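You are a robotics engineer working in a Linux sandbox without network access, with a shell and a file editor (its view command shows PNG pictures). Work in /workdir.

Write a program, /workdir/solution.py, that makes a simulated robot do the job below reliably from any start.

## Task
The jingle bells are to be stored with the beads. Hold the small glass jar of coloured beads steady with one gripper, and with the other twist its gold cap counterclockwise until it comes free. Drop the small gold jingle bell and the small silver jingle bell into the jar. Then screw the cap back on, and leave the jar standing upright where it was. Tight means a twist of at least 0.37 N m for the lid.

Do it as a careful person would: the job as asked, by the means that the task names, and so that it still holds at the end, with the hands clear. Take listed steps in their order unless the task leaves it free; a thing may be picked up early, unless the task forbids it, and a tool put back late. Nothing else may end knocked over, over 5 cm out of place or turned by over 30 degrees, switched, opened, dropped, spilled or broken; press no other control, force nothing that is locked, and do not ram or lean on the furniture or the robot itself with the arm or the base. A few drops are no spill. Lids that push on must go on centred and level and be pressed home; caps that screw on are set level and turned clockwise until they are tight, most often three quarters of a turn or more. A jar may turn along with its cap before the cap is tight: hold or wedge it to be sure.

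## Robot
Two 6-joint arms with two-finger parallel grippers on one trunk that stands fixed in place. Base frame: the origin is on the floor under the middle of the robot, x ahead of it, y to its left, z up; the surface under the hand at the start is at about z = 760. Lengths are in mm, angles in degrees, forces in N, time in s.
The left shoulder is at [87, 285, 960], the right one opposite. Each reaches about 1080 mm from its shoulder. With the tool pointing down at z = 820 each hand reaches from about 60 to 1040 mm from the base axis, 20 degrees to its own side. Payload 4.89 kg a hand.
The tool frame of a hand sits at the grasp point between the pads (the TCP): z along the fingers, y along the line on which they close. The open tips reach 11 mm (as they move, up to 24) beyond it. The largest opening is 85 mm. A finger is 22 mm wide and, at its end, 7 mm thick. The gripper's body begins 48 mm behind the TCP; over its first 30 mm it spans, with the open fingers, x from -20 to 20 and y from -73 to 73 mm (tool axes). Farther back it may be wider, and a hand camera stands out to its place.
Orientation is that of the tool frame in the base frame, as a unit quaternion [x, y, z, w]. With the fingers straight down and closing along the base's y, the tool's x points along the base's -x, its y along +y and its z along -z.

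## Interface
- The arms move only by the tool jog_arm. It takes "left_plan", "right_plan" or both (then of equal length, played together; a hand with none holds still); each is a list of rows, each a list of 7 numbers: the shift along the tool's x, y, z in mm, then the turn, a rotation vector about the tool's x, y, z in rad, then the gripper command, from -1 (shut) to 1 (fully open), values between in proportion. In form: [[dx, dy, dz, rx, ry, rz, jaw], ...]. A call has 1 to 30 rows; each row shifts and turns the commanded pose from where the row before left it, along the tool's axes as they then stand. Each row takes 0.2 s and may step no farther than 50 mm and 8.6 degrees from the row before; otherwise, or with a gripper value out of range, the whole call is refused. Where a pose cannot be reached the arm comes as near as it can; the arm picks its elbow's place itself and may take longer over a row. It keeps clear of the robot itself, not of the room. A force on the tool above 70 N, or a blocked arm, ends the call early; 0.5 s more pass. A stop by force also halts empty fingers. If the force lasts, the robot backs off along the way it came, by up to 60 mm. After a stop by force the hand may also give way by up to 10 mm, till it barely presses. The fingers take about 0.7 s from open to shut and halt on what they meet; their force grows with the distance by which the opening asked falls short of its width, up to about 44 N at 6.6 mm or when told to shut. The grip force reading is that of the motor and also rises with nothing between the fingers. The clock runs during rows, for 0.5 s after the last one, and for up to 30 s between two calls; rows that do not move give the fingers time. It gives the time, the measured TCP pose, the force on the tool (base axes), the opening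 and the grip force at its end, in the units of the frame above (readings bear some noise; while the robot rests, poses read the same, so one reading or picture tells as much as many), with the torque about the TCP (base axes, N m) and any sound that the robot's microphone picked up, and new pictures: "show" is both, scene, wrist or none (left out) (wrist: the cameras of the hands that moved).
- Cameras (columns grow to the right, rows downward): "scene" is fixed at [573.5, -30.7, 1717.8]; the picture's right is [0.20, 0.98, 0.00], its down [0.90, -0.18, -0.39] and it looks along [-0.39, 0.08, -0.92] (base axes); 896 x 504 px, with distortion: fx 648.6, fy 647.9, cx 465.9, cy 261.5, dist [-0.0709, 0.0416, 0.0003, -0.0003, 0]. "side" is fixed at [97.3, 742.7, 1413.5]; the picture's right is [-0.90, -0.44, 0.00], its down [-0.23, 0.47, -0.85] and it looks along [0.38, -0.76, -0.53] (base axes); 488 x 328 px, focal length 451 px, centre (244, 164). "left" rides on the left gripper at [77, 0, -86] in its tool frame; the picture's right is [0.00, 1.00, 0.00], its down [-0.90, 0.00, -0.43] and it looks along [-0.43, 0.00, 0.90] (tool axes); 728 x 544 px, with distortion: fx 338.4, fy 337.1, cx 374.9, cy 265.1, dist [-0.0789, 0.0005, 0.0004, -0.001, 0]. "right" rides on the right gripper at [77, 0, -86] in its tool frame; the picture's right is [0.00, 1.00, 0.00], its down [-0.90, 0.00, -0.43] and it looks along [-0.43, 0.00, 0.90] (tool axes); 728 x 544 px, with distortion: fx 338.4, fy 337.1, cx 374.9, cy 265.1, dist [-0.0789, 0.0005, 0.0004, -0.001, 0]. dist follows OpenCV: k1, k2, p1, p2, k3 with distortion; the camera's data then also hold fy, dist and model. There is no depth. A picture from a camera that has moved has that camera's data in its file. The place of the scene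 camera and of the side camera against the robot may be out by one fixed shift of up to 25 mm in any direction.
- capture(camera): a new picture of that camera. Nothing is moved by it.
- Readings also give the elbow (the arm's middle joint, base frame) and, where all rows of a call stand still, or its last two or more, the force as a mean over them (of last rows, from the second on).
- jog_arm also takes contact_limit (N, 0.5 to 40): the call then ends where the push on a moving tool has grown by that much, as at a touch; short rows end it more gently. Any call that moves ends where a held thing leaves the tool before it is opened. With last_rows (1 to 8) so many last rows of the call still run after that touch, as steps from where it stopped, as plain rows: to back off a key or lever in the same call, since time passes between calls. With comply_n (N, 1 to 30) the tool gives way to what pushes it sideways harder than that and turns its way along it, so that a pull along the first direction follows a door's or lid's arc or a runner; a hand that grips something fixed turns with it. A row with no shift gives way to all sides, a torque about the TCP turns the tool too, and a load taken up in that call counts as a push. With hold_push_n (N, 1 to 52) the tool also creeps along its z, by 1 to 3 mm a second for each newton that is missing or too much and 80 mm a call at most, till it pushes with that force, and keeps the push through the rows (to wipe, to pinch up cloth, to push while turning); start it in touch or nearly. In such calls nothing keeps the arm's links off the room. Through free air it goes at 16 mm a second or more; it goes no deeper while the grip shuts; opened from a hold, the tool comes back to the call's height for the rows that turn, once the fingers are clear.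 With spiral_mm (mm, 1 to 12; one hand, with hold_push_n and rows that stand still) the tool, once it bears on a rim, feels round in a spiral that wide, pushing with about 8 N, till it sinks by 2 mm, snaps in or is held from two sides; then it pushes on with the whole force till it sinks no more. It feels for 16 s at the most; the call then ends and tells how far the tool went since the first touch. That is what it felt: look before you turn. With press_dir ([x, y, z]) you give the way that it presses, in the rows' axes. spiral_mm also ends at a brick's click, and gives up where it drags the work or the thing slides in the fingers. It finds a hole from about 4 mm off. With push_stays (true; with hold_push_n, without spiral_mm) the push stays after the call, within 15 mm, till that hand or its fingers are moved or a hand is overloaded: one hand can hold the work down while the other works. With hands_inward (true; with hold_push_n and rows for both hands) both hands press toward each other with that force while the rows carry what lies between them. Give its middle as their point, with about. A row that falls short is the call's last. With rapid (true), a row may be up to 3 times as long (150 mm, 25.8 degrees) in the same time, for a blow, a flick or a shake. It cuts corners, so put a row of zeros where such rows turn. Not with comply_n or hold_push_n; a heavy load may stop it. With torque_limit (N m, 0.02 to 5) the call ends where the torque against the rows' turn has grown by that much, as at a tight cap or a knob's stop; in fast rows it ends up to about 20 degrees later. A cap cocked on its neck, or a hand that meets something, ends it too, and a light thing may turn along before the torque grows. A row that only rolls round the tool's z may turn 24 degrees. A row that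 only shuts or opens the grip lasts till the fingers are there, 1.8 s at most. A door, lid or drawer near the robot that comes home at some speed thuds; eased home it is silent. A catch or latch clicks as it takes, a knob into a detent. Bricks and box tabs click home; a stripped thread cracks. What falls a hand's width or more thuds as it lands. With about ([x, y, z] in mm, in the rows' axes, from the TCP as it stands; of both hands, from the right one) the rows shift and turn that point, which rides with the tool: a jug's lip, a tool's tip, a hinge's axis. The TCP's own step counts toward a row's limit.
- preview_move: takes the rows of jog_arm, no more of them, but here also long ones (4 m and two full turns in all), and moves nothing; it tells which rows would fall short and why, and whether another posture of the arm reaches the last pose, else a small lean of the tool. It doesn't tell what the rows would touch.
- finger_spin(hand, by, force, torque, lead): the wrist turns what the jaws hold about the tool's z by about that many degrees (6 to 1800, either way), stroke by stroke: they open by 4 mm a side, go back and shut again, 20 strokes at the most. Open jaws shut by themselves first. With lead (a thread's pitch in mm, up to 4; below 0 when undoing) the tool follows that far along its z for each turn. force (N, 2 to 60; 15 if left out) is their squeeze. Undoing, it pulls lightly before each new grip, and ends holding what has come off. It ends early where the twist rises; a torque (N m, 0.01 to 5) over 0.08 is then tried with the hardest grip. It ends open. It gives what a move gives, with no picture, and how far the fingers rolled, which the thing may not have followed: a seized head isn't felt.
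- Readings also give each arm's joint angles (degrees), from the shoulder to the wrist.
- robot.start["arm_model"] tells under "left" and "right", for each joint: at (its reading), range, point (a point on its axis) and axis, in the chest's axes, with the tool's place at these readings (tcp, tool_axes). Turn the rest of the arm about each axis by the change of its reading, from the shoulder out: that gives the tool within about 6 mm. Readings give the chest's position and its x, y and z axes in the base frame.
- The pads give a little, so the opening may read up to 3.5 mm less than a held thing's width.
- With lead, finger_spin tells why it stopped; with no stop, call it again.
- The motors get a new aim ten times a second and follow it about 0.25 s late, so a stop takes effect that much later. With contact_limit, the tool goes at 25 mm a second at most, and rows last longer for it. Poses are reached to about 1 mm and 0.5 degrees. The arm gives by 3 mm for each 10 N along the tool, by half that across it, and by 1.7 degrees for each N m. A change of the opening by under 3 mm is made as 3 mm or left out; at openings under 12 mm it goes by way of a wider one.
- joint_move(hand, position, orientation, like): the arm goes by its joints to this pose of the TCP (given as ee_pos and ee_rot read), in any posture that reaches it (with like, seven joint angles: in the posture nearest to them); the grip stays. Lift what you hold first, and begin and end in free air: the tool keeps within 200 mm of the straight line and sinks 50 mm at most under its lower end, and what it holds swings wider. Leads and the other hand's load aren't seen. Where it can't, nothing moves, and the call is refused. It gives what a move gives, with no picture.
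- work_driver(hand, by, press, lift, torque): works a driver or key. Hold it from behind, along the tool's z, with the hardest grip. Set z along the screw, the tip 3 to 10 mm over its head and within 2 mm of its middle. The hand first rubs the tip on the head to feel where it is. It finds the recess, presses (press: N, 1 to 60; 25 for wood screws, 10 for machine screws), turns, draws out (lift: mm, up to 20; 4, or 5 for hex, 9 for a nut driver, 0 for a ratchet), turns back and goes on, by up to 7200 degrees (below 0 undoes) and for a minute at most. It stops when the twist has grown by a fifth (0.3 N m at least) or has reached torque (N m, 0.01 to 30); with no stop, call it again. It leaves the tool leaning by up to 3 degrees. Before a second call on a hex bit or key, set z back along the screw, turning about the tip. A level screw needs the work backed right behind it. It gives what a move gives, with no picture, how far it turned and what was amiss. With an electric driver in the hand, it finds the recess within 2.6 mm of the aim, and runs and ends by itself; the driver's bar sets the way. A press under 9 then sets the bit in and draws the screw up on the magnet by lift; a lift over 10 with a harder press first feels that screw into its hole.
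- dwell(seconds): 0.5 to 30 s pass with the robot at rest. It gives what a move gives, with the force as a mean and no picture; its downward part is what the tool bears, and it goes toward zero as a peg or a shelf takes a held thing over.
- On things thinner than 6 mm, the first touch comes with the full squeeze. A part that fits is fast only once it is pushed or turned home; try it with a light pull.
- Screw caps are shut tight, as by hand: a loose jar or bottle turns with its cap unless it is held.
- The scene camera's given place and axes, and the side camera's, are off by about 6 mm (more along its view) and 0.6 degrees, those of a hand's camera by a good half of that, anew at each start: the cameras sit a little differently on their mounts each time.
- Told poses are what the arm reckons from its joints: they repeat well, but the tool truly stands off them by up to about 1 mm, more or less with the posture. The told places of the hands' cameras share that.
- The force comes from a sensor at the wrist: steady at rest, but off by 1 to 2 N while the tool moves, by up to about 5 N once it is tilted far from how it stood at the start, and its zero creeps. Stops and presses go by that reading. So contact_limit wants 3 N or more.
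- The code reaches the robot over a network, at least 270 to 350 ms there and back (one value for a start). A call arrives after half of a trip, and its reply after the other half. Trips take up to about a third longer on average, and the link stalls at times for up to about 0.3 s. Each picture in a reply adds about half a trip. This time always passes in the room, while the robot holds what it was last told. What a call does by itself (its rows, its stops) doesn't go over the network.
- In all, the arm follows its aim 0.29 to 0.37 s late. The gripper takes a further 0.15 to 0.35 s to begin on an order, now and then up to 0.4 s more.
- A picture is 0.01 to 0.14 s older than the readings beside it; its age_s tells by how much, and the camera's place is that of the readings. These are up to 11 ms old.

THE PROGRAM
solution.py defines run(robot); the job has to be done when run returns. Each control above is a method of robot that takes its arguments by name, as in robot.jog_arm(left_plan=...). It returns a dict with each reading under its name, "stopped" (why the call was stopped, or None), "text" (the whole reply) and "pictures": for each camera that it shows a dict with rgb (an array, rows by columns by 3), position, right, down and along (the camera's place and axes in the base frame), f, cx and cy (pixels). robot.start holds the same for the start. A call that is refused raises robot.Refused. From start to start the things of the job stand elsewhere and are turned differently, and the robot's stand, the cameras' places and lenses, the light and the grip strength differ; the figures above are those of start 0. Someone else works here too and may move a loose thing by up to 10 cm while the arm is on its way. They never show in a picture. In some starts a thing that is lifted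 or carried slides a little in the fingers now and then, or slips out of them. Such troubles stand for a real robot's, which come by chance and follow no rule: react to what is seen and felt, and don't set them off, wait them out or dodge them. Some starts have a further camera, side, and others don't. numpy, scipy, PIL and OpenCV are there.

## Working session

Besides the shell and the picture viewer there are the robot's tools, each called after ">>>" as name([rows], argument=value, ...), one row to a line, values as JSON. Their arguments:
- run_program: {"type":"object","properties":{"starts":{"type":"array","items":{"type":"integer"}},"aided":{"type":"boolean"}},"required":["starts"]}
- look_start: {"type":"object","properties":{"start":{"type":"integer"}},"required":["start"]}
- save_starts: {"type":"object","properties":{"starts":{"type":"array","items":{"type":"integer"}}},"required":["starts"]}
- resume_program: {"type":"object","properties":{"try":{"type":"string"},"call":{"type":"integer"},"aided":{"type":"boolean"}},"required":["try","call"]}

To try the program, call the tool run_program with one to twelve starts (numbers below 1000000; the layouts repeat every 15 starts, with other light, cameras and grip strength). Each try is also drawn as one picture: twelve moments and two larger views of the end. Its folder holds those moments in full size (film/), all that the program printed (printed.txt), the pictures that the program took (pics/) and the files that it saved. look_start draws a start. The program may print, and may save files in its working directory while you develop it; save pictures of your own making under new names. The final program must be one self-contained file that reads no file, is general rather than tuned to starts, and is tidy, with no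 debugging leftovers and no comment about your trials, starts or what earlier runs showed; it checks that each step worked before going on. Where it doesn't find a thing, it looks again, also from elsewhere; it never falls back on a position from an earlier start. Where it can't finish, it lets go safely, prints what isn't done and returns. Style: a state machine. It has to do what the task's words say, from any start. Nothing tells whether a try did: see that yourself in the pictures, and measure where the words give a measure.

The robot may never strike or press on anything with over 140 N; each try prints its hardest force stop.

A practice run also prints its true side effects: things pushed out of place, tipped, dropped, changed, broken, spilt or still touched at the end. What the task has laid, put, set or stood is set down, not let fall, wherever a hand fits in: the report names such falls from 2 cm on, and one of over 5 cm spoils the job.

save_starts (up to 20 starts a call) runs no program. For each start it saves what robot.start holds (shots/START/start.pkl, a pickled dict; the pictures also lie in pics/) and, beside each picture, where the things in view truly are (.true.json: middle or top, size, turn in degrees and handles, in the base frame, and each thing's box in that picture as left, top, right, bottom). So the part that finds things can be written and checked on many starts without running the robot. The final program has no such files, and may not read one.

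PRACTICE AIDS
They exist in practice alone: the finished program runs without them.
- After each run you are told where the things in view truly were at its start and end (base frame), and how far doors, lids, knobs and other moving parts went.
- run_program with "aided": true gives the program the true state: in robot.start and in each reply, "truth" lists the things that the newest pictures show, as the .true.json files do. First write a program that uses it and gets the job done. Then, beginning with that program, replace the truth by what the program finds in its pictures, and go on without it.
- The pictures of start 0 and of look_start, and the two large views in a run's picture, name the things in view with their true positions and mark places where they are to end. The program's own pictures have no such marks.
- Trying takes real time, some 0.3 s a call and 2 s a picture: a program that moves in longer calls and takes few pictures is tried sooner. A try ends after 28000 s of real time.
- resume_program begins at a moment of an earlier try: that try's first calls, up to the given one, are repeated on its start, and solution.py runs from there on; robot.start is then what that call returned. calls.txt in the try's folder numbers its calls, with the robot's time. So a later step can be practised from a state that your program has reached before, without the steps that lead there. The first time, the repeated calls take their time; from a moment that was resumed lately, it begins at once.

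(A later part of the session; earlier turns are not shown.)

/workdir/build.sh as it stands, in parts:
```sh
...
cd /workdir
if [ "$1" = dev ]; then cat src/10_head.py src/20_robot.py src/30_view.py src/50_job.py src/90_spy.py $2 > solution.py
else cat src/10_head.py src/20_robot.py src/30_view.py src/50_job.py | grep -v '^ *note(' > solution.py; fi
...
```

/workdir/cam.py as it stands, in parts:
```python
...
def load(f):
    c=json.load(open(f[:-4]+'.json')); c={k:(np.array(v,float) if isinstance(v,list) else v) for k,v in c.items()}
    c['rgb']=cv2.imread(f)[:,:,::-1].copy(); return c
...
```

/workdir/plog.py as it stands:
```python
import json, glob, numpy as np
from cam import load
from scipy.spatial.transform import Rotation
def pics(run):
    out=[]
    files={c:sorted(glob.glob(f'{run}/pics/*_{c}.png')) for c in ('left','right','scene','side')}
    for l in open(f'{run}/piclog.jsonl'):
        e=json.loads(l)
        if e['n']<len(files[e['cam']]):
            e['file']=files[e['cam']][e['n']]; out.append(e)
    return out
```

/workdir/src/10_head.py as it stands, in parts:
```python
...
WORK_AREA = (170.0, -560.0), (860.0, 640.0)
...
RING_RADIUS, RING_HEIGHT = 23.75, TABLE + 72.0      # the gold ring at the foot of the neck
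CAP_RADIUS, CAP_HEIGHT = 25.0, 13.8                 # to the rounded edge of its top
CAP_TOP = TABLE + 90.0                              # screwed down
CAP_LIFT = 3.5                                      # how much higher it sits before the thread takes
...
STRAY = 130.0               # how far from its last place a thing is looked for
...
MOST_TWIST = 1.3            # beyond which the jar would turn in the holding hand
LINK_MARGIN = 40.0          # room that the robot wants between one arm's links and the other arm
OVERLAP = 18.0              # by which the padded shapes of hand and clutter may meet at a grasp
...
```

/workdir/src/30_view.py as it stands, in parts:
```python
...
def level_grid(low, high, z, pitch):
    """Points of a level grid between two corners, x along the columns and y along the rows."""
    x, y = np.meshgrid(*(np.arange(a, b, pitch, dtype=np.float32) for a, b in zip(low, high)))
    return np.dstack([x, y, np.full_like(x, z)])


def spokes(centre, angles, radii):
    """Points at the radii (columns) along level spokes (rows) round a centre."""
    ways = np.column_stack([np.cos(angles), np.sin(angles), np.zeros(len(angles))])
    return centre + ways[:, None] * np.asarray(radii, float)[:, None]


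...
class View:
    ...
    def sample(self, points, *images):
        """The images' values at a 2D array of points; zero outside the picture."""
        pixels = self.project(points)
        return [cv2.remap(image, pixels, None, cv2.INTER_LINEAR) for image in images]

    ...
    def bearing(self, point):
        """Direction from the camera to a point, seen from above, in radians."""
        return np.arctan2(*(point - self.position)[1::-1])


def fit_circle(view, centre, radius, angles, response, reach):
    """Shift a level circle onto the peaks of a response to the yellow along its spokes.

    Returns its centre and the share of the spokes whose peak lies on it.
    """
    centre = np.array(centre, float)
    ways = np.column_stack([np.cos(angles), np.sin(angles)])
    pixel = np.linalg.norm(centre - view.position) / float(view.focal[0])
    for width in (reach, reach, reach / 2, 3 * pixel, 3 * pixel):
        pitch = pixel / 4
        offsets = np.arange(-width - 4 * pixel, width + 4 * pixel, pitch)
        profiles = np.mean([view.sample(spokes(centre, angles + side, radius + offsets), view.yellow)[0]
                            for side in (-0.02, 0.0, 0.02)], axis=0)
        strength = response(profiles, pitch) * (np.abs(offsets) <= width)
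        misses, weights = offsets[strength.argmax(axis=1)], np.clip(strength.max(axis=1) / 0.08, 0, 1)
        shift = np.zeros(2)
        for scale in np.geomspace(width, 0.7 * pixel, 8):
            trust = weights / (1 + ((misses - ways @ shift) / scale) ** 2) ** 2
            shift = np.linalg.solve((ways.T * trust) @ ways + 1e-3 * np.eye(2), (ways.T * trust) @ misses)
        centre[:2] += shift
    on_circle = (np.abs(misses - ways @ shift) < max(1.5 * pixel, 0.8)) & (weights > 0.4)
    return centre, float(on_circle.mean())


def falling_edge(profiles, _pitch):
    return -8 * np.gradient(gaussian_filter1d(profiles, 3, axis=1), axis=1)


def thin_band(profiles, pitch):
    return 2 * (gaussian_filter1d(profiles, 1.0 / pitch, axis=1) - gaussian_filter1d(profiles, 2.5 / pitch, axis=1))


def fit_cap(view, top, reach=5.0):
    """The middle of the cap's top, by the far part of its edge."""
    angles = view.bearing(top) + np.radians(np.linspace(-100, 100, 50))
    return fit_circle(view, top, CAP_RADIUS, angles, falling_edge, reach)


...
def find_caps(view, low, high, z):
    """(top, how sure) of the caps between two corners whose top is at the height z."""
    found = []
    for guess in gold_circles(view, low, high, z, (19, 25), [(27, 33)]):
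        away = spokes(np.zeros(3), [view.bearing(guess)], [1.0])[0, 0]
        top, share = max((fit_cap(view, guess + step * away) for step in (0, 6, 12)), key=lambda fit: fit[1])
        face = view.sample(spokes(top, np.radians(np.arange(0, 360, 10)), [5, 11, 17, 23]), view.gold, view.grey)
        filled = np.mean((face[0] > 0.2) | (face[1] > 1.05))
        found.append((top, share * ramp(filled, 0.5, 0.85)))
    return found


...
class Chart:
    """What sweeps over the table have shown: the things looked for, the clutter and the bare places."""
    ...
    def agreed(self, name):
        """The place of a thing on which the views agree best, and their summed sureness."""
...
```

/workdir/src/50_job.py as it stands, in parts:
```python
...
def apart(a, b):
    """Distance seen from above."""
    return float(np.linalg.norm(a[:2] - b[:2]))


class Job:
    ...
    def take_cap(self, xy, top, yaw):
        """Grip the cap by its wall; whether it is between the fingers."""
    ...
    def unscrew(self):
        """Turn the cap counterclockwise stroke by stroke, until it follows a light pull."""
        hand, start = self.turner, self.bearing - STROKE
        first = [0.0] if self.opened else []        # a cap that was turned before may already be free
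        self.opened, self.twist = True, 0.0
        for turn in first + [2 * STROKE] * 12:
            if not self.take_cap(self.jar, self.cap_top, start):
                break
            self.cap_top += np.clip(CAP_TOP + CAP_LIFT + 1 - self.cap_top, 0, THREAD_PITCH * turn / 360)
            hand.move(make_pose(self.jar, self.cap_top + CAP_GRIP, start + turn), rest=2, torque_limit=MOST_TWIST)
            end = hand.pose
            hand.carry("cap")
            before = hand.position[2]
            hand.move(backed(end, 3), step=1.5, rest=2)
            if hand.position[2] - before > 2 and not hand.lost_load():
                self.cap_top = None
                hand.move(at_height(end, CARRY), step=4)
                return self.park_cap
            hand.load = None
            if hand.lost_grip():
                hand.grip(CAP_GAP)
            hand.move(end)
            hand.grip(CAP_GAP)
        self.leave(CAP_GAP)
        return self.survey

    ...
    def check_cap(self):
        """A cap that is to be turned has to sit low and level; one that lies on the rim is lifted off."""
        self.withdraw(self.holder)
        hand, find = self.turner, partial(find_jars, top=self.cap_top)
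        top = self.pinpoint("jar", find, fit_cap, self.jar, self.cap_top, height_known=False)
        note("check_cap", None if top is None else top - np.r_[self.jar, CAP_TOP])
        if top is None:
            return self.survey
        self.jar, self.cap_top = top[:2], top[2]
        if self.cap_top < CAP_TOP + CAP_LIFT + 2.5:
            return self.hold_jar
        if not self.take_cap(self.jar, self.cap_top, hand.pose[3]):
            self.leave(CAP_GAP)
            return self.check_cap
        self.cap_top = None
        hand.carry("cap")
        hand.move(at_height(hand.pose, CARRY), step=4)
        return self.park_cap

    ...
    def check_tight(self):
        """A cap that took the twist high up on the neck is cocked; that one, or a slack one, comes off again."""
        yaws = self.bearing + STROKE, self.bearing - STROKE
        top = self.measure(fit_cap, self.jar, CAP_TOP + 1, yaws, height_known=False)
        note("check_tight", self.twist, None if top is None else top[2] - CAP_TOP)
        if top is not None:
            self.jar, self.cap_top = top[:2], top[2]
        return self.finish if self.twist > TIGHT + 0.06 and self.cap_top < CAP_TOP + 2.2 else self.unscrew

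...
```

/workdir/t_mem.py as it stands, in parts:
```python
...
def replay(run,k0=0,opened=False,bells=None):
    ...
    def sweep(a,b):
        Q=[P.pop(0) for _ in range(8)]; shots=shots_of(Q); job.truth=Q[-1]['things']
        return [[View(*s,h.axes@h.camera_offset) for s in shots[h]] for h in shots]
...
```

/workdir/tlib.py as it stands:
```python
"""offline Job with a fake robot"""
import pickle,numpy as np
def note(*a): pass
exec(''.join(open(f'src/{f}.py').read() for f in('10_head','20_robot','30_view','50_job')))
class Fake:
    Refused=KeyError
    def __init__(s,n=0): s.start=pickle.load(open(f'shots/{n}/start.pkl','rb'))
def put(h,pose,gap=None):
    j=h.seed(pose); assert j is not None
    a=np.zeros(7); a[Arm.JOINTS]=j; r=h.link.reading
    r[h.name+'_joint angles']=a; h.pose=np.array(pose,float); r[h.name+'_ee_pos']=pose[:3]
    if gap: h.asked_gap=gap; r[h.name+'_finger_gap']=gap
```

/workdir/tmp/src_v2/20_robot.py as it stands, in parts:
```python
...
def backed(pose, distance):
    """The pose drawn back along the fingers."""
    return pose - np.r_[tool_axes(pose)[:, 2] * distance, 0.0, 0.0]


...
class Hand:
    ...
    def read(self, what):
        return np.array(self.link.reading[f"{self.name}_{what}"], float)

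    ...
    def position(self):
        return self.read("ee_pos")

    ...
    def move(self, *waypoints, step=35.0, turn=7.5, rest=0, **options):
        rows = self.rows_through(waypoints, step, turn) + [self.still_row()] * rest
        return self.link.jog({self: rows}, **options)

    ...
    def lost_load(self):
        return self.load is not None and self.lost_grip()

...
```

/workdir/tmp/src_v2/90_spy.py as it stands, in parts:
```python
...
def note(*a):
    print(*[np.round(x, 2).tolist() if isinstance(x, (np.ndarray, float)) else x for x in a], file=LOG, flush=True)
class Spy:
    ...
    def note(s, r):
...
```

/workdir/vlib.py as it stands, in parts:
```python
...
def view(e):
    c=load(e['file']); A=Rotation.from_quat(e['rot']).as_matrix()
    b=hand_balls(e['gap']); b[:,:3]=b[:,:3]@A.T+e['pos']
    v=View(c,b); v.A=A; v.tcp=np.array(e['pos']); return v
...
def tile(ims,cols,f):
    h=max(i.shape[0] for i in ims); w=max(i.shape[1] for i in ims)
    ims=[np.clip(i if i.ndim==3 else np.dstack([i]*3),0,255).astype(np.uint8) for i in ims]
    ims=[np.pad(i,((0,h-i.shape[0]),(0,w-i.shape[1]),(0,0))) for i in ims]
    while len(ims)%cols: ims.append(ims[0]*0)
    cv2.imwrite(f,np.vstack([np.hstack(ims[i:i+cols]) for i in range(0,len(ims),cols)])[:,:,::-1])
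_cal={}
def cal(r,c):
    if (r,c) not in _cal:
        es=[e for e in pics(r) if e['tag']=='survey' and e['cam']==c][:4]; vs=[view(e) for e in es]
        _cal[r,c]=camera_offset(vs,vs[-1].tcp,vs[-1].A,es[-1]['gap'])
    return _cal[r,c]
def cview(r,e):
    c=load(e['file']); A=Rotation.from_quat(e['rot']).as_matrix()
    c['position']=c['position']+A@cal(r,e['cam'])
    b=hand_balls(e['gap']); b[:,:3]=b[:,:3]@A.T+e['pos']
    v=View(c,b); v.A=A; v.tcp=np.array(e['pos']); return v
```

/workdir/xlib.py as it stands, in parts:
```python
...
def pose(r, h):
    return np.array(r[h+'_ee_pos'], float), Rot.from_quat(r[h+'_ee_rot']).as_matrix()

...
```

```bash
cd /workdir; awk '/#186 /{f=1} f' runs/016_start76/log.txt | grep -v 'free_yaws' | grep -E ' n4 | n14 |==|shares|measure|MOVED lid|check' | sed -n 1,60p | cut -c1-100 | sed 's/T \[[^,]*,[^,]*,/T[/'; cat t_v.py vlib.py
```

```text
 #188 415s r n14 [398.0, 152.8, 865.3] yaw 277.9 F [-1.2, 2.8, 2.7] T[ 0.0] gap 50.8 
 #189 416s r n4 [398.0, 152.5, 866.6] yaw 277.9 F [-0.4, 3.2, 0.0] T[ 0.01] gap 50.8 
   MOVED lid 0 [398.0, 152.0, 847.0] -> [398.0, 152.0, 849.0] tilt 0
   MOVED lid 0 [398.0, 152.0, 849.0] -> [398.0, 152.0, 847.0] tilt 0
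 #194 429s r n14 [398.0, 152.6, 865.0] yaw 277.5 F [-1.2, 2.7, 1.4] T[ 0.0] gap 50.0 
 #195 431s r n4 [397.9, 152.5, 866.8] yaw 277.5 F [-0.6, 3.3, -0.3] T[ 0.01] gap 50.0 
   MOVED lid 0 [398.0, 152.0, 847.0] -> [398.0, 152.0, 849.0] tilt 0
 #201 445s r n14 [398.2, 152.6, 864.7] yaw 277.4 F [-1.3, 3.0, 2.3] T[ 0.02] gap 50.8 
 #202 446s r n4 [397.7, 152.3, 866.4] yaw 277.4 F [-1.0, 3.1, -0.7] T[ 0.01] gap 50.8 
   MOVED lid 0 [398.0, 152.0, 847.0] -> [398.0, 152.0, 849.0] tilt 0
   MOVED lid 0 [398.0, 152.0, 849.0] -> [398.0, 152.0, 847.0] tilt 0
 #210 464s r n14 [398.0, 153.3, 865.1] yaw 277.7 F [-1.9, 2.9, 2.2] T[ -0.01] gap 50.0 
 #211 466s r n4 [397.9, 152.9, 866.9] yaw 277.7 F [-1.4, 3.7, -0.9] T[ 0.0] gap 50.0 
   MOVED lid 0 [398.0, 152.0, 847.0] -> [398.0, 152.0, 849.0] tilt 0
   MOVED lid 0 [398.0, 152.0, 849.0] -> [398.0, 151.0, 847.0] tilt 0
 #216 479s r n14 [397.9, 152.9, 865.3] yaw 277.5 F [-1.0, 3.2, 3.0] T[ 0.01] gap 50.8 
 #217 481s r n4 [397.8, 152.5, 866.8] yaw 277.5 F [-1.4, 4.1, -0.4] T[ 0.02] gap 50.8 
   MOVED lid 0 [398.0, 152.0, 847.0] -> [398.0, 151.0, 849.0] tilt 0
   MOVED lid 0 [398.0, 151.0, 849.0] -> [398.0, 151.0, 847.0] tilt 1
 #222 494s r n14 [398.1, 152.8, 865.2] yaw 277.5 F [-1.3, 2.7, 2.9] T[ 0.0] gap 50.0 
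 #223 496s r n4 [397.8, 152.5, 866.4] yaw 277.5 F [-1.3, 3.3, -0.2] T[ 0.01] gap 50.0 
   MOVED lid 0 [398.0, 152.0, 847.0] -> [398.0, 151.0, 849.0] tilt 1
   MOVED lid 0 [398.0, 151.0, 849.0] -> [398.0, 152.0, 847.0] tilt 0
 #228 508s r n14 [397.9, 152.3, 864.8] yaw 278.0 F [-2.3, 3.3, 0.4] T[ 0.02] gap 50.8 
 #229 510s r n4 [397.8, 152.2, 866.7] yaw 278.0 F [-2.2, 3.4, 0.0] T[ 0.02] gap 50.8 
   MOVED lid 0 [398.0, 151.0, 847.0] -> [398.0, 151.0, 849.0] tilt 1
 #234 523s r n14 [397.8, 153.1, 865.3] yaw 277.7 F [-1.0, 2.8, 2.6] T[ 0.02] gap 50.0 
 #235 525s r n4 [397.8, 152.7, 866.8] yaw 277.7 F [-0.9, 3.9, -0.6] T[ 0.04] gap 50.0 
   MOVED lid 0 [398.0, 152.0, 847.0] -> [398.0, 151.0, 849.0] tilt 1
   MOVED lid 0 [398.0, 151.0, 849.0] -> [398.0, 151.0, 847.0] tilt 1
   MOVED lid 0 [398.0, 151.0, 847.0] -> [398.0, 153.0, 847.0] tilt 1
 #239 531s r n4 [398.3, 151.7, 914.8] yaw 277.8 F [0.2, -0.8, 0.3] T[ 0.02] gap 66.0 
== survey
 #247 552s l n4 [472.2, 289.0, 1078.6] yaw 179.7 F [0.3, 0.7, -0.1] T[ 0.01] gap 85.2 
 #247 552s r n4 [470.3, -50.2, 1079.8] yaw 180.2 F [0.9, -0.5, -0.1] T[ 0.02] gap 84.8 
 #253 558s l n4 [321.6, 199.9, 1078.1] yaw 179.7 F [0.2, 0.8, -0.2] T[ 0.0] gap 85.2 
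 #253 558s r n4 [321.2, -140.2, 1079.6] yaw 180.2 F [0.6, -0.1, 0.3] T[ 0.01] gap 84.8 
== check_cap
   shares [0.48, 0.96] 1.55 -0.8
  -> measure [399.42, 153.82, 856.35]
check_cap [1.45, 1.65, 6.35]
   MOVED lid 0 [399.0, 153.0, 847.0] -> [399.0, 153.0, 865.0] tilt 0
== park_cap
   MOVED lid 0 [399.0, 153.0, 865.0] -> [347.0, 245.0, 865.0] tilt 0
   MOVED lid 0 [347.0, 245.0, 865.0] -> [347.0, 245.0, 777.0] tilt 0
   MOVED lid 0 [347.0, 245.0, 777.0] -> [347.0, 246.0, 768.0] tilt 0
 #271 605s r n4 [346.0, 245.7, 836.3] yaw 90.2 F [0.5, -0.8, -0.6] T[ 0.01] gap 66.5 
== measure_neck
   shares [0.92, 0.7] 1.79 0.06
  -> measure [399.07, 153.48, 835.47]
== fetch_cap
   shares [1.0, 1.0] 0.66 0.3
  -> measure [346.81, 244.85, 773.8]
   MOVED lid 0 [347.0, 246.0, 768.0] -> [347.0, 246.0, 779.0] tilt 0
== set_cap
 #289 637s r n14 [399.4, 153.2, 883.1] yaw 134.7 F [0.2, -0.3, 0.0] T[ 0.03] gap 50.8 
   MOVED lid 0 [347.0, 246.0, 779.0] -> [399.0, 154.0, 868.0] tilt 1
 #291 640s r n4 [399.2, 153.8, 873.0] yaw 134.8 F [1.1, -0.7, 0.1] T[ 0.01] gap 50.8 
   MOVED lid 0 [398.0, 154.0, 868.0] -> [398.0, 154.0, 858.0] tilt 0
   MOVED lid 0 [398.0, 154.0, 858.0] -> [398.0, 153.0, 860.0] tilt 0
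from vlib import *
import sys
ims=[]
for spec in sys.argv[1:]:
    r,tag,k=spec.split(':'); r='runs/'+r
    e=[e for e in pics(r) if e['tag']==tag and e['cam'] in('left','right')][int(k)]
    v=cview(r,e); im=(v.rgb*200).clip(0,255).astype(np.uint8)
    ims.append(im[90:440,200:550])
tile(ims,min(4,len(ims)),'tmp/a.png')
import json,glob,pickle,numpy as np,cv2,time
from plog import pics, load
exec(open('src/10_head.py').read()+open('src/20_robot.py').read()+open('src/30_view.py').read())
def view(e):
    c=load(e['file']); A=Rotation.from_quat(e['rot']).as_matrix()
    b=hand_balls(e['gap']); b[:,:3]=b[:,:3]@A.T+e['pos']
    v=View(c,b); v.A=A; v.tcp=np.array(e['pos']); return v
RUNS=['runs/007_start0']+[f'runs/008_start{s}' for s in range(1,13)]
def tile(ims,cols,f):
    h=max(i.shape[0] for i in ims); w=max(i.shape[1] for i in ims)
    ims=[np.clip(i if i.ndim==3 else np.dstack([i]*3),0,255).astype(np.uint8) for i in ims]
    ims=[np.pad(i,((0,h-i.shape[0]),(0,w-i.shape[1]),(0,0))) for i in ims]
    while len(ims)%cols: ims.append(ims[0]*0)
    cv2.imwrite(f,np.vstack([np.hstack(ims[i:i+cols]) for i in range(0,len(ims),cols)])[:,:,::-1])
_cal={}
def cal(r,c):
    if (r,c) not in _cal:
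        es=[e for e in pics(r) if e['tag']=='survey' and e['cam']==c][:4]; vs=[view(e) for e in es]
        _cal[r,c]=camera_offset(vs,vs[-1].tcp,vs[-1].A,es[-1]['gap'])
    return _cal[r,c]
def cview(r,e):
    c=load(e['file']); A=Rotation.from_quat(e['rot']).as_matrix()
    c['position']=c['position']+A@cal(r,e['cam'])
    b=hand_balls(e['gap']); b[:,:3]=b[:,:3]@A.T+e['pos']
    v=View(c,b); v.A=A; v.tcp=np.array(e['pos']); return v
```

```bash
cd /workdir; cat > t_c.py <<'E'
from vlib import *
import sys
ims=[]
for spec in sys.argv[1:]:
    r,tag,k=spec.split(':'); r='runs/'+r
    e=[e for e in pics(r) if e['tag']==tag and e['cam']=='right'][int(k)]
    v=cview(r,e); c=np.array(e['things']['lid'][0]['centre'])+[0,0,6.2]
    g=level_grid(c[:2]-45,c[:2]+45,c[2],0.25); rgb,y=v.sample(g,v.rgb,v.yellow)
    p,sh=fit_cap(v,c,6.0); im=(rgb*200).clip(0,255).astype(np.uint8).copy(); yy=np.dstack([(y*500+60).clip(0,255)]*3).astype(np.uint8).copy()
    for I in (im,yy):
        for a in np.radians(np.arange(0,360,10)):
            q=(p[:2]+25*np.array([np.cos(a),np.sin(a)])-c[:2]+45)*4; cv2.circle(I,tuple(int(x) for x in q),1,(255,0,0),-1)
    print(spec,(p-c).round(1),sh,np.degrees(v.bearing(c)).round()); ims.append(np.vstack([im,yy]))
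tile(ims,len(ims),'tmp/a.png')
E
python3 t_c.py 016_start76:check_cap:1 016_start76:check_cap:2 016_start76:check_tight:0 016_start76:check_tight:1
```

```text
016_start76:check_cap:1 [ 2.9 -0.8  0. ] 0.44 1.0
016_start76:check_cap:2 [0.7 0.  0. ] 1.0 -91.0
016_start76:check_tight:0 [-0.3 -1.4  0. ] 0.76 97.0
016_start76:check_tight:1 [-0.  -0.5  0. ] 1.0 8.0
```

View /workdir/tmp/a.png

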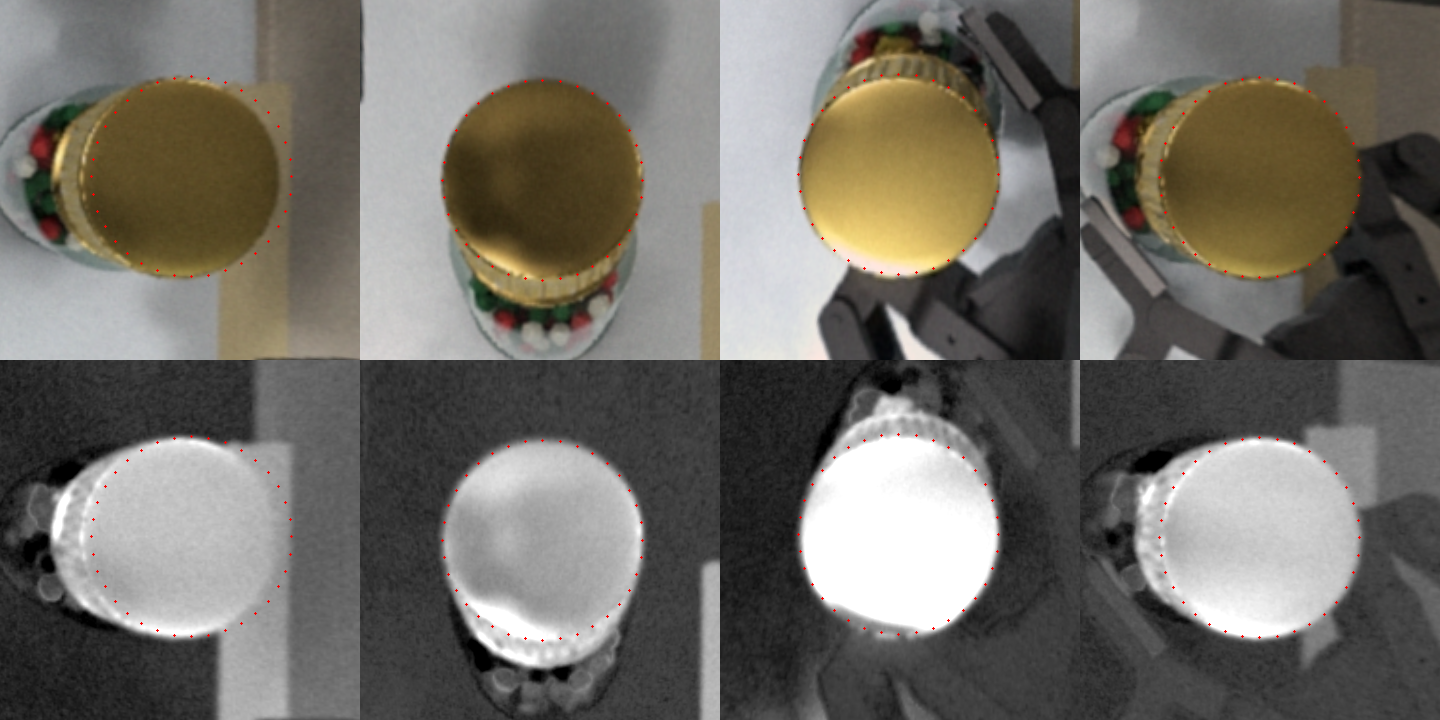

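```bash
cd /workdir; cat > mk_set.py <<'E'
from vlib import *
import os
S=[]
for r in sorted(glob.glob('runs/01[0456]_start*')):
    if not os.path.exists(r+'/calls.txt') or len(pics(r))<30: continue
    for e in pics(r):
        if e['cam'] not in('left','right') or not e['things'].get('lid'): continue
        A=Rotation.from_quat(e['rot']).as_matrix()
        if A[2,2]>-0.99: continue
        lid=np.array(e['things']['lid'][0]['centre'])+[0,0,6.2]; jar=np.r_[e['things']['bead jar'][0]['centre'][:2],RING_HEIGHT]
        if e['tag'] in('aim_at_cap','fetch_cap','check_cap','check_tight') and e['gap']>60: S.append((r,'cap',e,lid,cal(r,e['cam'])))
        if e['tag'] in('measure_neck',): S.append((r,'ring',e,jar,cal(r,e['cam'])))
pickle.dump(S,open('tmp/set.pkl','wb')); print(len(S))
E
python3 mk_set.py
cat > t_fit.py <<'E'
from vlib import *
import vlib,sys
S=pickle.load(open('tmp/set.pkl','rb'))
def evaluate(fits,kind,reach=6.0,show=0):
    rng=np.random.default_rng(0); res={n:[] for n in fits}; T=[s for s in S if s[1]==kind]
    for r,k,e,c,off in T:
        vlib._cal[r,e['cam']]=off; v=cview(r,e); d=np.r_[rng.uniform(-3,3,2),0]
        for n,f in fits.items():
            p,sh=f(v,c+d,reach); res[n].append([*((p-c)@v.A[:,:2]),sh])
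    runs=np.array([s[0] for s in T])
    for n in fits:
        E=np.array(res[n]); bias=E[:,:2].mean(0)
        for r in set(runs): E[runs==r,:2]-=np.median(E[runs==r,:2],0)
        m=np.linalg.norm(E[:,:2],axis=1)
        print(n,len(m),'bias',bias.round(2),'rms',E[:,:2].std(0).round(2),'>1.5:',(m>1.5).sum(),'>2:',(m>2).sum(),'max',m.max().round(1),'share pct',np.percentile(E[:,2],[0,2,10,50]).round(2))
        for i in np.argsort(-m)[:show]: print('   ',T[i][0][5:],T[i][2]['tag'],T[i][2]['call'],E[i].round(2))
    return res
if __name__=='__main__':
    evaluate({'cap':fit_cap},'cap',show=8); evaluate({'ring':fit_ring},'ring',show=4)
E
python3 t_fit.py
```

```text
496
cap 403 bias [-0.34 -0.31] rms [0.68 0.58] >1.5: 31 >2: 6 max 4.3 share pct [0.28 0.62 0.9  1.  ]
    010_start24 fetch_cap 95 [3.54 2.44 0.62]
    016_start76 check_cap 108 [-2.81 -0.24  0.4 ]
    014_start54 aim_at_cap 24 [ 0.69 -2.33  1.  ]
    016_start69 fetch_cap 93 [-0.63  2.34  1.  ]
    016_start69 fetch_cap 95 [-0.64  2.33  1.  ]
    016_start70 fetch_cap 90 [ 2.03 -0.49  1.  ]
    016_start67 aim_at_cap 24 [-1.93  0.27  0.84]
    016_start69 check_cap 118 [0.3  1.92 1.  ]
ring 93 bias [-0.23 -0.23] rms [0.41 0.49] >1.5: 5 >2: 1 max 2.2 share pct [0.72 0.78 0.87 0.93]
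    014_start53 measure_neck 87 [-0.85 -2.01  1.  ]
    015_start58 measure_neck 88 [-1.42  1.28  0.88]
    015_start57 measure_neck 93 [ 0.98 -1.52  1.  ]
    016_start69 measure_neck 91 [1.02 1.44 1.  ]
```

```bash
cd /workdir; cat > t_fit2.py <<'E'
from t_fit import *
def fit2(view, centre, radius, angles, response, reach):
    centre = np.array(centre, float)
    ways = np.column_stack([np.cos(angles), np.sin(angles)])
    pixel = np.linalg.norm(centre - view.position) / float(view.focal[0])
    pitch = pixel / 4
    for width in (reach, 2 * pixel):
        offsets = np.arange(-1.5*width - 4 * pixel, 1.5*width + 4 * pixel, pitch)
        strength = response(view, [spokes(centre, angles + side, radius + offsets) for side in (-0.02, 0.0, 0.02)], pitch)
        shifts = width * np.mgrid[-1:1:41j, -1:1:41j].reshape(2, -1).T
        index = np.rint((shifts @ ways.T - offsets[0]) / pitch).astype(int)
        votes = np.sqrt(np.clip(strength, 0, None) + 0.02)[np.arange(len(angles)), index]
        best = votes.sum(axis=1).argmax()
        centre[:2] += shifts[best]
    return centre, float(np.mean(votes[best] ** 2 > 0.052))
def edge(wy,wg):
    def f(view, fans, pitch):
        yellow, grey = np.mean([view.sample(fan, view.yellow, view.grey) for fan in fans], axis=0)
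        fall = falling_edge(yellow, pitch); step = falling_edge(np.log(grey + 0.15), pitch)
        return wy*np.maximum(fall,0) + wg*np.abs(step) + np.minimum(fall,0)
    return f
def mk(resp):
    def fit(view, top, reach=5.0):
        angles = view.bearing(top) + np.radians(np.linspace(-100, 100, 50))
        return fit2(view, top, CAP_RADIUS, angles, resp, reach)
    return fit
def edge_old(wg):
    def fit(view, top, reach=5.0):
        return fit_cap(view,top,reach)
    return fit
if __name__=='__main__':
    F={'old':fit_cap,'y':mk(edge(1,0)),'y+.3g':mk(edge(1,.3)),'y+.6g':mk(edge(1,.6))}
    res=evaluate(F,'cap',show=3)
    T=[s for s in S if s[1]=='cap']
    for n in list(F)[1:]:
        d=np.array(res[n])[:,:2]-np.array(res['old'])[:,:2]; m=np.linalg.norm(d,axis=1)
        print(n,d.mean(0).round(2),d.std(0).round(2),[(T[i][0][5:],T[i][2]['tag'],T[i][2]['call'],d[i].round(1).tolist()) for i in np.argsort(-m)[:5]])
E
python3 t_fit2.py
```

```text
old 403 bias [-0.34 -0.31] rms [0.68 0.58] >1.5: 31 >2: 6 max 4.3 share pct [0.28 0.62 0.9  1.  ]
    010_start24 fetch_cap 95 [3.54 2.44 0.62]
    016_start76 check_cap 108 [-2.81 -0.24  0.4 ]
    014_start54 aim_at_cap 24 [ 0.69 -2.33  1.  ]
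y 403 bias [-0.34 -0.32] rms [0.63 0.57] >1.5: 22 >2: 6 max 2.6 share pct [0.28 0.64 0.98 1.  ]
    014_start49 check_tight 161 [2.64 0.18 0.98]
    016_start69 fetch_cap 93 [-0.75  2.26  1.  ]
    014_start54 aim_at_cap 24 [ 0.64 -2.29  1.  ]
y+.3g 403 bias [-0.41 -0.31] rms [0.62 0.56] >1.5: 24 >2: 6 max 2.4 share pct [0.48 1.   1.   1.  ]
    014_start54 aim_at_cap 24 [ 0.7  -2.29  1.  ]
    016_start69 fetch_cap 95 [-0.72  2.23  1.  ]
    016_start69 fetch_cap 93 [-0.81  2.19  1.  ]
y+.6g 403 bias [-0.43 -0.31] rms [0.62 0.56] >1.5: 25 >2: 6 max 2.5 share pct [0.52 1.   1.   1.  ]
    014_start54 aim_at_cap 24 [ 0.68 -2.39  1.  ]
    016_start70 fetch_cap 90 [ 2.21 -0.7   1.  ]
    016_start69 fetch_cap 93 [-0.83  2.14  1.  ]
y [ 0.01 -0.01] [0.38 0.15] [('010_start24', 'fetch_cap', 95, [-3.8, -2.6]), ('016_start76', 'check_cap', 108, [3.6, -0.4]), ('016_start76', 'check_cap', 106, [2.6, -0.2]), ('014_start49', 'check_tight', 161, [2.5, -0.2]), ('016_start76', 'check_cap', 260, [2.3, -0.1])]
y+.3g [-0.07  0.01] [0.34 0.17] [('010_start24', 'fetch_cap', 95, [-3.3, -2.6]), ('010_start27', 'fetch_cap', 91, [3.0, 1.0]), ('016_start76', 'check_cap', 108, [3.0, -0.1]), ('016_start76', 'check_cap', 106, [2.1, 0.0]), ('016_start76', 'check_cap', 260, [1.6, 0.1])]
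y+.6g [-0.09  0.01] [0.34 0.2 ] [('010_start24', 'fetch_cap', 95, [-3.0, -2.6]), ('010_start27', 'fetch_cap', 91, [2.9, 1.0]), ('016_start76', 'check_cap', 108, [3.1, 0.0]), ('016_start76', 'check_cap', 106, [2.1, 0.2]), ('016_start76', 'check_cap', 260, [1.6, 0.1])]
```

```bash
cd /workdir; cp src/30_view.py tmp/view_old.py; python3 - <<'E'
def rep(a,b):
    global s
    assert s.count(a)==1,(s.count(a),a)
    s=s.replace(a,b)
p='src/30_view.py'; s=open(p).read()
i=s.index('def fit_circle('); j=s.index('def fit_cap(')
s=s[:i]+'''def fit_circle(view, centre, radius, angles, response, reach):
    """Shift a level circle to where a response along its spokes is strongest.

    Returns its centre and the share of the spokes that respond there rather than elsewhere.
    """
    centre = np.array(centre, float)
    ways, each = np.column_stack([np.cos(angles), np.sin(angles)]), np.arange(len(angles))
    pixel = np.linalg.norm(centre - view.position) / float(view.focal[0])
    pitch = pixel / 4
    for width in (reach, 2 * pixel):
        offsets = np.arange(-1.5 * width - 4 * pixel, 1.5 * width + 4 * pixel, pitch)
        yellow, grey = np.mean([view.sample(spokes(centre, angles + side, radius + offsets), view.yellow, view.grey)
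                                for side in (-0.02, 0.0, 0.02)], axis=0)
        strength = np.maximum(response(yellow, grey, pitch), 0)
        shifts = width * np.mgrid[-1:1:41j, -1:1:41j].reshape(2, -1).T
        votes = strength[each, np.rint((shifts @ ways.T - offsets[0]) / pitch).astype(int)]
        best = np.sqrt(votes + 0.02).sum(axis=1).argmax()
        centre[:2] += shifts[best]
    return centre, float(np.mean(votes[best] > np.maximum(0.6 * strength.max(axis=1), 0.035)))


def gold_edge(yellow, grey, _pitch):
    """Where the yellow falls off outward; a step in brightness counts too, for glare or a yellow ground."""
    fall, step = (-8 * gaussian_filter1d(profiles, 3, axis=1, order=1) for profiles in (yellow, np.log(grey + 0.15)))
    return fall + 0.3 * np.abs(step)


def gold_band(yellow, _grey, pitch):
    return 2 * (gaussian_filter1d(yellow, 1.0 / pitch, axis=1) - gaussian_filter1d(yellow, 2.5 / pitch, axis=1))


'''+s[j:]
s=s.replace('falling_edge','gold_edge').replace('thin_band','gold_band')
rep('''        top, share = max((fit_cap(view, guess + step * away) for step in (0, 6, 12)), key=lambda fit: fit[1])
''','''        top, share = fit_cap(view, guess + 6 * away, reach=11.0)
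''')
open(p,'w').write(s)
p='src/50_job.py'; s=open(p).read()
s=s.replace('falling_edge','gold_edge')
open(p,'w').write(s)
E
python3 t_fit.py
cat > t_find.py <<'E'
"""true/false sureness of the gold-circle finders, old against new, on logged pictures"""
from vlib import *
import vlib,sys
old={}; exec(open('src/10_head.py').read()+open('src/20_robot.py').read()+open('tmp/view_old.py').read(),old)
out={}
for r in sorted(glob.glob('runs/01[456]_start*'))[::2]:
    if len(pics(r))<30: continue
    P=[e for e in pics(r) if e['cam'] in('left','right') and e['things'].get('lid')]
    for e in P:
        lid=np.array(e['things']['lid'][0]['centre'])+[0,0,6.2]; jar=np.r_[e['things']['bead jar'][0]['centre'][:2],RING_HEIGHT]
        if e['tag'] not in('survey','hold_jar','drop_bell','measure_neck','fetch_cap','park_cap','check_cap','finish'): continue
        if e['tag']=='fetch_cap' and e['gap']<60: continue
        v=cview(r,e); on=lid[2]>840
        for name,G in(('old',old),('new',globals())):
            box=WORK_AREA if e['tag']=='survey' else None
            jobs=[('capped',lambda a,b:G['find_jars'](v,a,b,lid[2]),lid)] if on else [('open',lambda a,b:G['find_open_jars'](v,a,b),jar)] if e['tag'] in('drop_bell','measure_neck') else [('laid',lambda a,b:G['find_laid_caps'](v,a,b),lid)]
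            if e['tag']=='survey': jobs+=[('no-open',lambda a,b:G['find_open_jars'](v,a,b),np.zeros(3)),('no-laid',lambda a,b:G['find_laid_caps'](v,a,b),np.zeros(3))]
            for k,f,c in jobs:
                F=f(*(box or (c[:2]-STRAY,c[:2]+STRAY)))
                t=max([s for p,s in F if np.linalg.norm(p[:2]-c[:2])<9],default=0); fl=max([s for p,s in F if np.linalg.norm(p[:2]-c[:2])>=9],default=0)
                out.setdefault((e['tag'],k,name),[]).append((t,fl))
for k in sorted(out):
    a=np.array(out[k]); print(k,len(a),'true pct0,5,50',np.percentile(a[:,0],[0,5,50]).round(2),'false pct90,100',np.percentile(a[:,1],[90,100]).round(2))
E
python3 t_find.py
```

```text
cap 403 bias [-0.41 -0.31] rms [0.62 0.56] >1.5: 24 >2: 6 max 2.4 share pct [0.42 0.84 0.98 1.  ]
    014_start54 aim_at_cap 24 [ 0.7  -2.29  0.96]
    016_start69 fetch_cap 95 [-0.72  2.23  1.  ]
    016_start69 fetch_cap 93 [-0.81  2.19  1.  ]
    016_start70 fetch_cap 90 [ 2.16 -0.57  1.  ]
    016_start67 aim_at_cap 24 [-2.17  0.33  0.98]
    010_start27 check_cap 117 [ 1.22 -1.66  1.  ]
    016_start69 check_cap 118 [0.31 1.95 1.  ]
    016_start70 fetch_cap 92 [ 1.79 -0.72  1.  ]
ring 93 bias [-0.26 -0.23] rms [0.41 0.49] >1.5: 6 >2: 1 max 2.2 share pct [0.72 0.8  0.87 0.93]
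    014_start53 measure_neck 87 [-0.99 -1.95  1.  ]
    015_start57 measure_neck 93 [ 1.09 -1.47  1.  ]
    016_start69 measure_neck 91 [0.93 1.48 1.  ]
    015_start58 measure_neck 88 [-1.31  1.12  0.88]
('check_cap', 'capped', 'new') 45 true pct0,5,50 [0.76 0.84 1.  ] false pct90,100 [0.16 0.22]
('check_cap', 'capped', 'old') 45 true pct0,5,50 [0.77 0.78 1.  ] false pct90,100 [0.18 0.26]
('drop_bell', 'open', 'new') 30 true pct0,5,50 [0.85 0.87 0.93] false pct90,100 [0.22 0.27]
('drop_bell', 'open', 'old') 30 true pct0,5,50 [0.83 0.86 0.92] false pct90,100 [0.2  0.22]
('fetch_cap', 'laid', 'new') 48 true pct0,5,50 [1. 1. 1.] false pct90,100 [0.29 0.46]
('fetch_cap', 'laid', 'old') 48 true pct0,5,50 [0.88 1.   1.  ] false pct90,100 [0.3  0.54]
('finish', 'capped', 'new') 15 true pct0,5,50 [0.98 0.98 1.  ] false pct90,100 [0.34 0.36]
('finish', 'capped', 'old') 15 true pct0,5,50 [1. 1. 1.] false pct90,100 [0.32 0.36]
('hold_jar', 'capped', 'new') 120 true pct0,5,50 [0.76 0.84 1.  ] false pct90,100 [0.2  0.48]
('hold_jar', 'capped', 'old') 120 true pct0,5,50 [0.84 0.98 1.  ] false pct90,100 [0.22 0.43]
('measure_neck', 'open', 'new') 48 true pct0,5,50 [0.82 0.87 0.93] false pct90,100 [0.14 0.2 ]
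('measure_neck', 'open', 'old') 48 true pct0,5,50 [0.78 0.88 0.93] false pct90,100 [0.12 0.14]
('park_cap', 'laid', 'new') 16 true pct0,5,50 [0.84 0.88 1.  ] false pct90,100 [0.11 0.23]
('park_cap', 'laid', 'old') 16 true pct0,5,50 [0.82 0.85 1.  ] false pct90,100 [0.08 0.2 ]
('survey', 'capped', 'new') 120 true pct0,5,50 [0.   0.   0.99] false pct90,100 [0.51 0.76]
('survey', 'capped', 'old') 120 true pct0,5,50 [0.   0.   0.84] false pct90,100 [0.5  0.76]
('survey', 'no-laid', 'new') 120 true pct0,5,50 [0. 0. 0.] false pct90,100 [0.8  0.94]
('survey', 'no-laid', 'old') 120 true pct0,5,50 [0. 0. 0.] false pct90,100 [0.76 0.92]
('survey', 'no-open', 'new') 120 true pct0,5,50 [0. 0. 0.] false pct90,100 [0.34 0.45]
('survey', 'no-open', 'old') 120 true pct0,5,50 [0. 0. 0.] false pct90,100 [0.32 0.45]
```

```bash
cd /workdir; python3 - <<'E'
def rep(a,b):
    global s
    assert s.count(a)==1,(s.count(a),a)
    s=s.replace(a,b)
p='src/50_job.py'; s=open(p).read()
rep('''            hand.move(backed(end, 3), step=1.5, rest=2)
            if hand.position[2] - before > 2 and not hand.lost_load():
''','''            hand.move(backed(end, PULL), step=2, rest=2)
            note("pull", hand.position[2] - before, hand.read("wrist_force")[2])
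            if hand.position[2] - before > 0.55 * PULL and not hand.lost_load():
''')
rep('''        self.jar, self.cap_top = top[:2], top[2]
        if self.cap_top < CAP_TOP + CAP_LIFT + 2.5:
            return self.hold_jar
        if not self.take_cap(self.jar, self.cap_top, hand.pose[3]):
''','''        self.jar, self.cap_top = top[:2], top[2]
        if self.cap_top < CAP_TOP + CAP_LIFT + 2.5:
            self.cap_top = min(self.cap_top, CAP_TOP + CAP_LIFT)
            return self.hold_jar
        if not self.take_cap(self.jar, self.cap_top, hand.pose[3]):
''')
rep('''        """A cap that took the twist high up on the neck is cocked; that one, or a slack one, comes off again."""
''','''        """A cap that is still high, by its turns and by its look, is cocked; that or a slack one comes off again."""
''')
rep('''            self.jar, self.cap_top = top[:2], top[2]
        return self.finish''','''            self.jar, self.cap_top = top[:2], (self.cap_top + top[2]) / 2
        return self.finish''')
rep('''None if top is None else top[2] - CAP_TOP)''','''self.cap_top - CAP_TOP, None if top is None else top[2] - CAP_TOP)''')
open(p,'w').write(s)
p='src/10_head.py'; s=open(p).read()
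rep('''LINK_MARGIN =''','''PULL = 6.0                  # by which the hand draws on the cap to feel whether it is free
LINK_MARGIN =''')
open(p,'w').write(s)
E
grep -B6 -A8 'sight None' runs/016_start73/log.txt | cut -c1-130; cat t_b.py | head -30
```

```text
   MOVED jingle bell 0 [352.0, 101.0, 859.0] -> [360.0, 113.0, 793.0] tilt 84
 #69 168s r n1 [352.2, 100.0, 891.9] yaw 180.1 F [-0.2, -0.5, 0.7] T [0.06, -0.02, -0.01] gap 36.3 
== check_bell
== pick_bell
  -> bell_grasp [427.96, -178.45, 787.97, 180.0, 105.0]
 #71 173s r n14 [416.9, -178.4, 828.0] yaw 180.4 F [-0.3, -0.5, 0.8] T [0.06, -0.01, 0.01] gap 36.3 
  -> sight None
 #73 176s r n6 [472.3, -178.4, 957.6] yaw 180.3 F [-0.3, -0.5, 1.0] T [0.06, -0.05, 0.0] gap 36.3 
  -> sight [433.38, -177.52]
 #75 179s r n6 [416.9, -178.7, 827.4] yaw 180.2 F [-0.1, -0.9, 1.0] T [0.11, 0.04, 0.03] gap 36.3 
 #76 182s r n10 [428.8, -177.6, 787.2] yaw 180.2 F [-0.2, -0.6, 1.0] T [0.07, 0.02, 0.02] gap 36.3 
 #77 184s r n1 [428.6, -177.5, 787.1] yaw 180.2 F [-0.3, -0.8, 1.0] T [0.09, 0.0, 0.03] gap 15.6 
 #78 185s r n3 [421.4, -177.5, 813.3] yaw 180.2 F [-0.5, -1.2, 0.5] T [0.15, -0.04, 0.02] gap 15.6 
   MOVED jingle bell 1 [435.0, -177.0, 770.0] -> [428.0, -177.0, 796.0] tilt 1
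== drop_bell
from vlib import *
import sys
r=sys.argv[1]; ims=[]
for e in pics(r):
    if e['tag'] in ('pick_bell',):
        v=cview(r,e); im=(v.rgb*200).clip(0,255).astype(np.uint8).copy()
        bs=[np.array(t['centre']) for t in e['things'].get('jingle bell',[])]
        b=min(bs,key=lambda b:np.linalg.norm(b-v.tcp))
        p=v.project(np.r_[b[:2],768][None])[0]; cv2.circle(im,tuple(int(x) for x in p),1,(255,0,0),-1)
        for kind in('gold','silver'):
            for pl,s in find_bells(v,b[:2]-15,b[:2]+15,kind):
                if s>0.2:
                    print(e['n'],kind,(pl-b).round(1),round(s,2)); q=v.project(pl[None])[0]; cv2.circle(im,tuple(int(x) for x in q),2,(0,0,255),-1)
        x,y=int(p[0]),int(p[1]); ims.append(cv2.resize(im[y-70:y+70,x-70:x+70],None,fx=2.2,fy=2.2))
tile(ims,4,'tmp/a.png')
```

```bash
cd /workdir; python3 t_b.py runs/016_start73
```

```text
8 gold [ 0. -1. -2.] 1.0
11 silver [ 1.1 -1.8 -2. ] 0.44
12 silver [-1.6 -1.5 -2. ] 0.76
```

View /workdir/tmp/a.png

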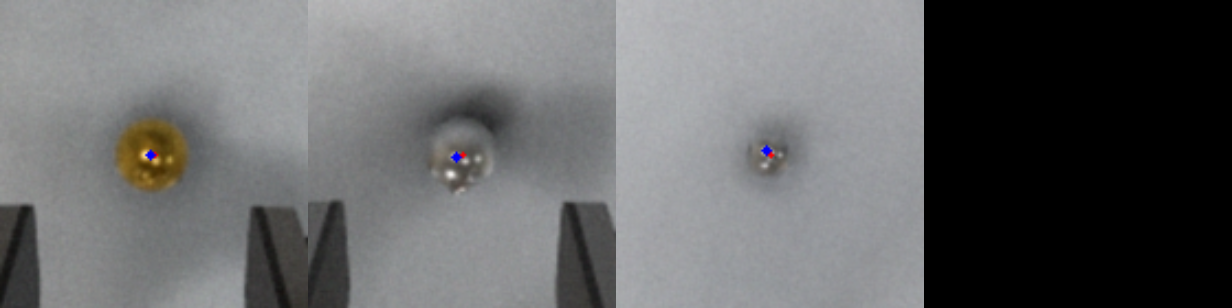

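```bash
cd /workdir; cat > t_sup.py <<'E'
"""support of the true and of the best false place of each thing in the first sweep"""
from t_mem import *
import os
for r in sorted(sum([glob.glob(a) for a in sys.argv[1:]],[])):
    if not os.path.exists(r+'/calls.txt') or len(pics(r))<8: continue
    job=replay(r); T=[e for e in pics(r) if e['tag']=='survey'][7]['things']
    views=sum(job.sweep(0,0),[]); out=[]
    true={'jar':[T['bead jar'][0]['centre']],'gold':[t['centre'] for t in T['jingle bell']]}; true['silver']=true['gold']
    F={'jar':partial(find_jars,top=CAP_TOP),'gold':partial(find_bells,kind='gold'),'silver':partial(find_bells,kind='silver')}
    c=Chart(F)
    for n,f in F.items():
        c.sightings[n]=[[i for i in f(v,*WORK_AREA) if i[1]>0.3] for v in views]
        p,s=c.agreed(n); err=min(apart(p,np.array(t)) for t in true[n])
        c.sightings[n]=[[i for i in items if apart(i[0],p)>12] for items in c.sightings[n]]
        q,s2=c.agreed(n); out.append('%s %.1f (%.0fmm) / %.1f%s'%(n,s,err,s2,'' if s2<0.5 else str(q[:2].round())))
    print(r[5:],' | '.join(out),flush=True)
E
(python3 t_sup.py 'runs/01[04]_start*' > tmp/s1.txt &) ; python3 t_sup.py 'runs/01[56]_start*' > tmp/s2.txt; cat tmp/s1.txt tmp/s2.txt
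```

```text
010_start18 jar 3.6 (2mm) / 0.2 | gold 8.0 (2mm) / 0.0 | silver 6.0 (2mm) / 0.0
010_start23 jar 3.7 (1mm) / 0.2 | gold 7.0 (1mm) / 0.0 | silver 6.2 (3mm) / 0.0
010_start24 jar 3.6 (1mm) / 0.3 | gold 4.0 (1mm) / 0.0 | silver 5.5 (2mm) / 0.0
010_start27 jar 1.2 (2mm) / 0.2 | gold 4.0 (1mm) / 0.0 | silver 2.9 (3mm) / 0.1
010_start28 jar 7.5 (1mm) / 0.4 | gold 4.7 (3mm) / 0.0 | silver 7.7 (3mm) / 0.0
010_start29 jar 5.1 (2mm) / 0.6[ 830. -143.] | gold 6.0 (3mm) / 0.0 | silver 7.6 (3mm) / 0.0
014_start46 jar 7.2 (3mm) / 0.4 | gold 8.0 (2mm) / 0.0 | silver 7.6 (2mm) / 0.0
014_start47 jar 4.3 (2mm) / 0.5[ 731. -147.] | gold 5.5 (3mm) / 0.0 | silver 6.1 (2mm) / 0.0
014_start49 jar 5.3 (0mm) / 0.2 | gold 5.4 (2mm) / 0.0 | silver 7.8 (0mm) / 0.0
014_start51 jar 4.0 (2mm) / 0.2 | gold 8.0 (2mm) / 0.0 | silver 7.8 (2mm) / 0.0
014_start52 jar 7.0 (1mm) / 0.2 | gold 8.0 (1mm) / 0.0 | silver 2.6 (2mm) / 0.0
014_start53 jar 3.5 (1mm) / 0.4 | gold 7.0 (1mm) / 0.0 | silver 7.9 (2mm) / 0.0
014_start54 jar 3.9 (1mm) / 0.3 | gold 4.0 (0mm) / 0.0 | silver 7.0 (1mm) / 0.0
014_start55 jar 7.5 (2mm) / 0.3 | gold 7.7 (2mm) / 0.0 | silver 7.9 (3mm) / 0.0
014_start56 jar 6.2 (1mm) / 0.3 | gold 5.5 (2mm) / 0.0 | silver 7.7 (1mm) / 0.0
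015_start45 jar 7.9 (1mm) / 0.2 | gold 7.7 (2mm) / 0.0 | silver 5.9 (1mm) / 0.0
015_start48 jar 3.4 (2mm) / 0.3 | gold 8.0 (1mm) / 0.0 | silver 5.6 (1mm) / 0.0
015_start50 jar 3.3 (1mm) / 0.2 | gold 8.0 (2mm) / 0.0 | silver 7.7 (3mm) / 0.0
015_start56 jar 6.2 (1mm) / 0.3 | gold 5.5 (2mm) / 0.0 | silver 7.7 (1mm) / 0.0
015_start57 jar 2.0 (3mm) / 0.2 | gold 4.0 (2mm) / 0.0 | silver 2.7 (2mm) / 0.0
015_start58 jar 7.6 (2mm) / 0.8[ 782. -189.] | gold 4.0 (2mm) / 0.0 | silver 7.1 (2mm) / 0.0
015_start59 jar 5.4 (1mm) / 0.4 | gold 6.6 (1mm) / 0.0 | silver 8.0 (1mm) / 0.0
015_start60 jar 8.0 (1mm) / 1.2[ 783. -184.] | gold 8.0 (1mm) / 0.0 | silver 6.8 (2mm) / 0.0
015_start62 jar 4.1 (2mm) / 0.2 | gold 5.3 (3mm) / 0.0 | silver 5.0 (2mm) / 0.0
015_start65 jar 3.3 (1mm) / 0.5 | gold 8.0 (2mm) / 0.0 | silver 7.1 (1mm) / 0.0
016_start66 jar 4.0 (2mm) / 0.8[749. -52.] | gold 6.9 (3mm) / 0.0 | silver 3.1 (3mm) / 0.0
016_start67 jar 7.0 (1mm) / 0.2 | gold 8.0 (1mm) / 0.0 | silver 2.7 (0mm) / 0.0
016_start68 jar 3.4 (1mm) / 0.3 | gold 7.0 (1mm) / 0.0 | silver 7.1 (1mm) / 0.0
016_start69 jar 4.3 (2mm) / 0.4 | gold 3.9 (2mm) / 0.0 | silver 5.3 (1mm) / 0.0
016_start70 jar 7.5 (1mm) / 0.5[ 740. -147.] | gold 7.9 (1mm) / 0.0 | silver 8.0 (1mm) / 0.0
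016_start71 jar 6.2 (1mm) / 0.4 | gold 6.0 (1mm) / 0.0 | silver 5.7 (2mm) / 0.0
016_start72 jar 2.0 (2mm) / 0.4 | gold 4.0 (2mm) / 0.0 | silver 3.2 (2mm) / 0.2
016_start73 jar 7.3 (1mm) / 0.2 | gold 4.3 (2mm) / 0.0 | silver 6.3 (3mm) / 0.0
016_start74 jar 5.0 (2mm) / 0.2 | gold 5.0 (1mm) / 0.0 | silver 8.0 (1mm) / 0.0
016_start76 jar 7.0 (2mm) / 0.2 | gold 8.0 (2mm) / 0.0 | silver 6.6 (1mm) / 0.1
```

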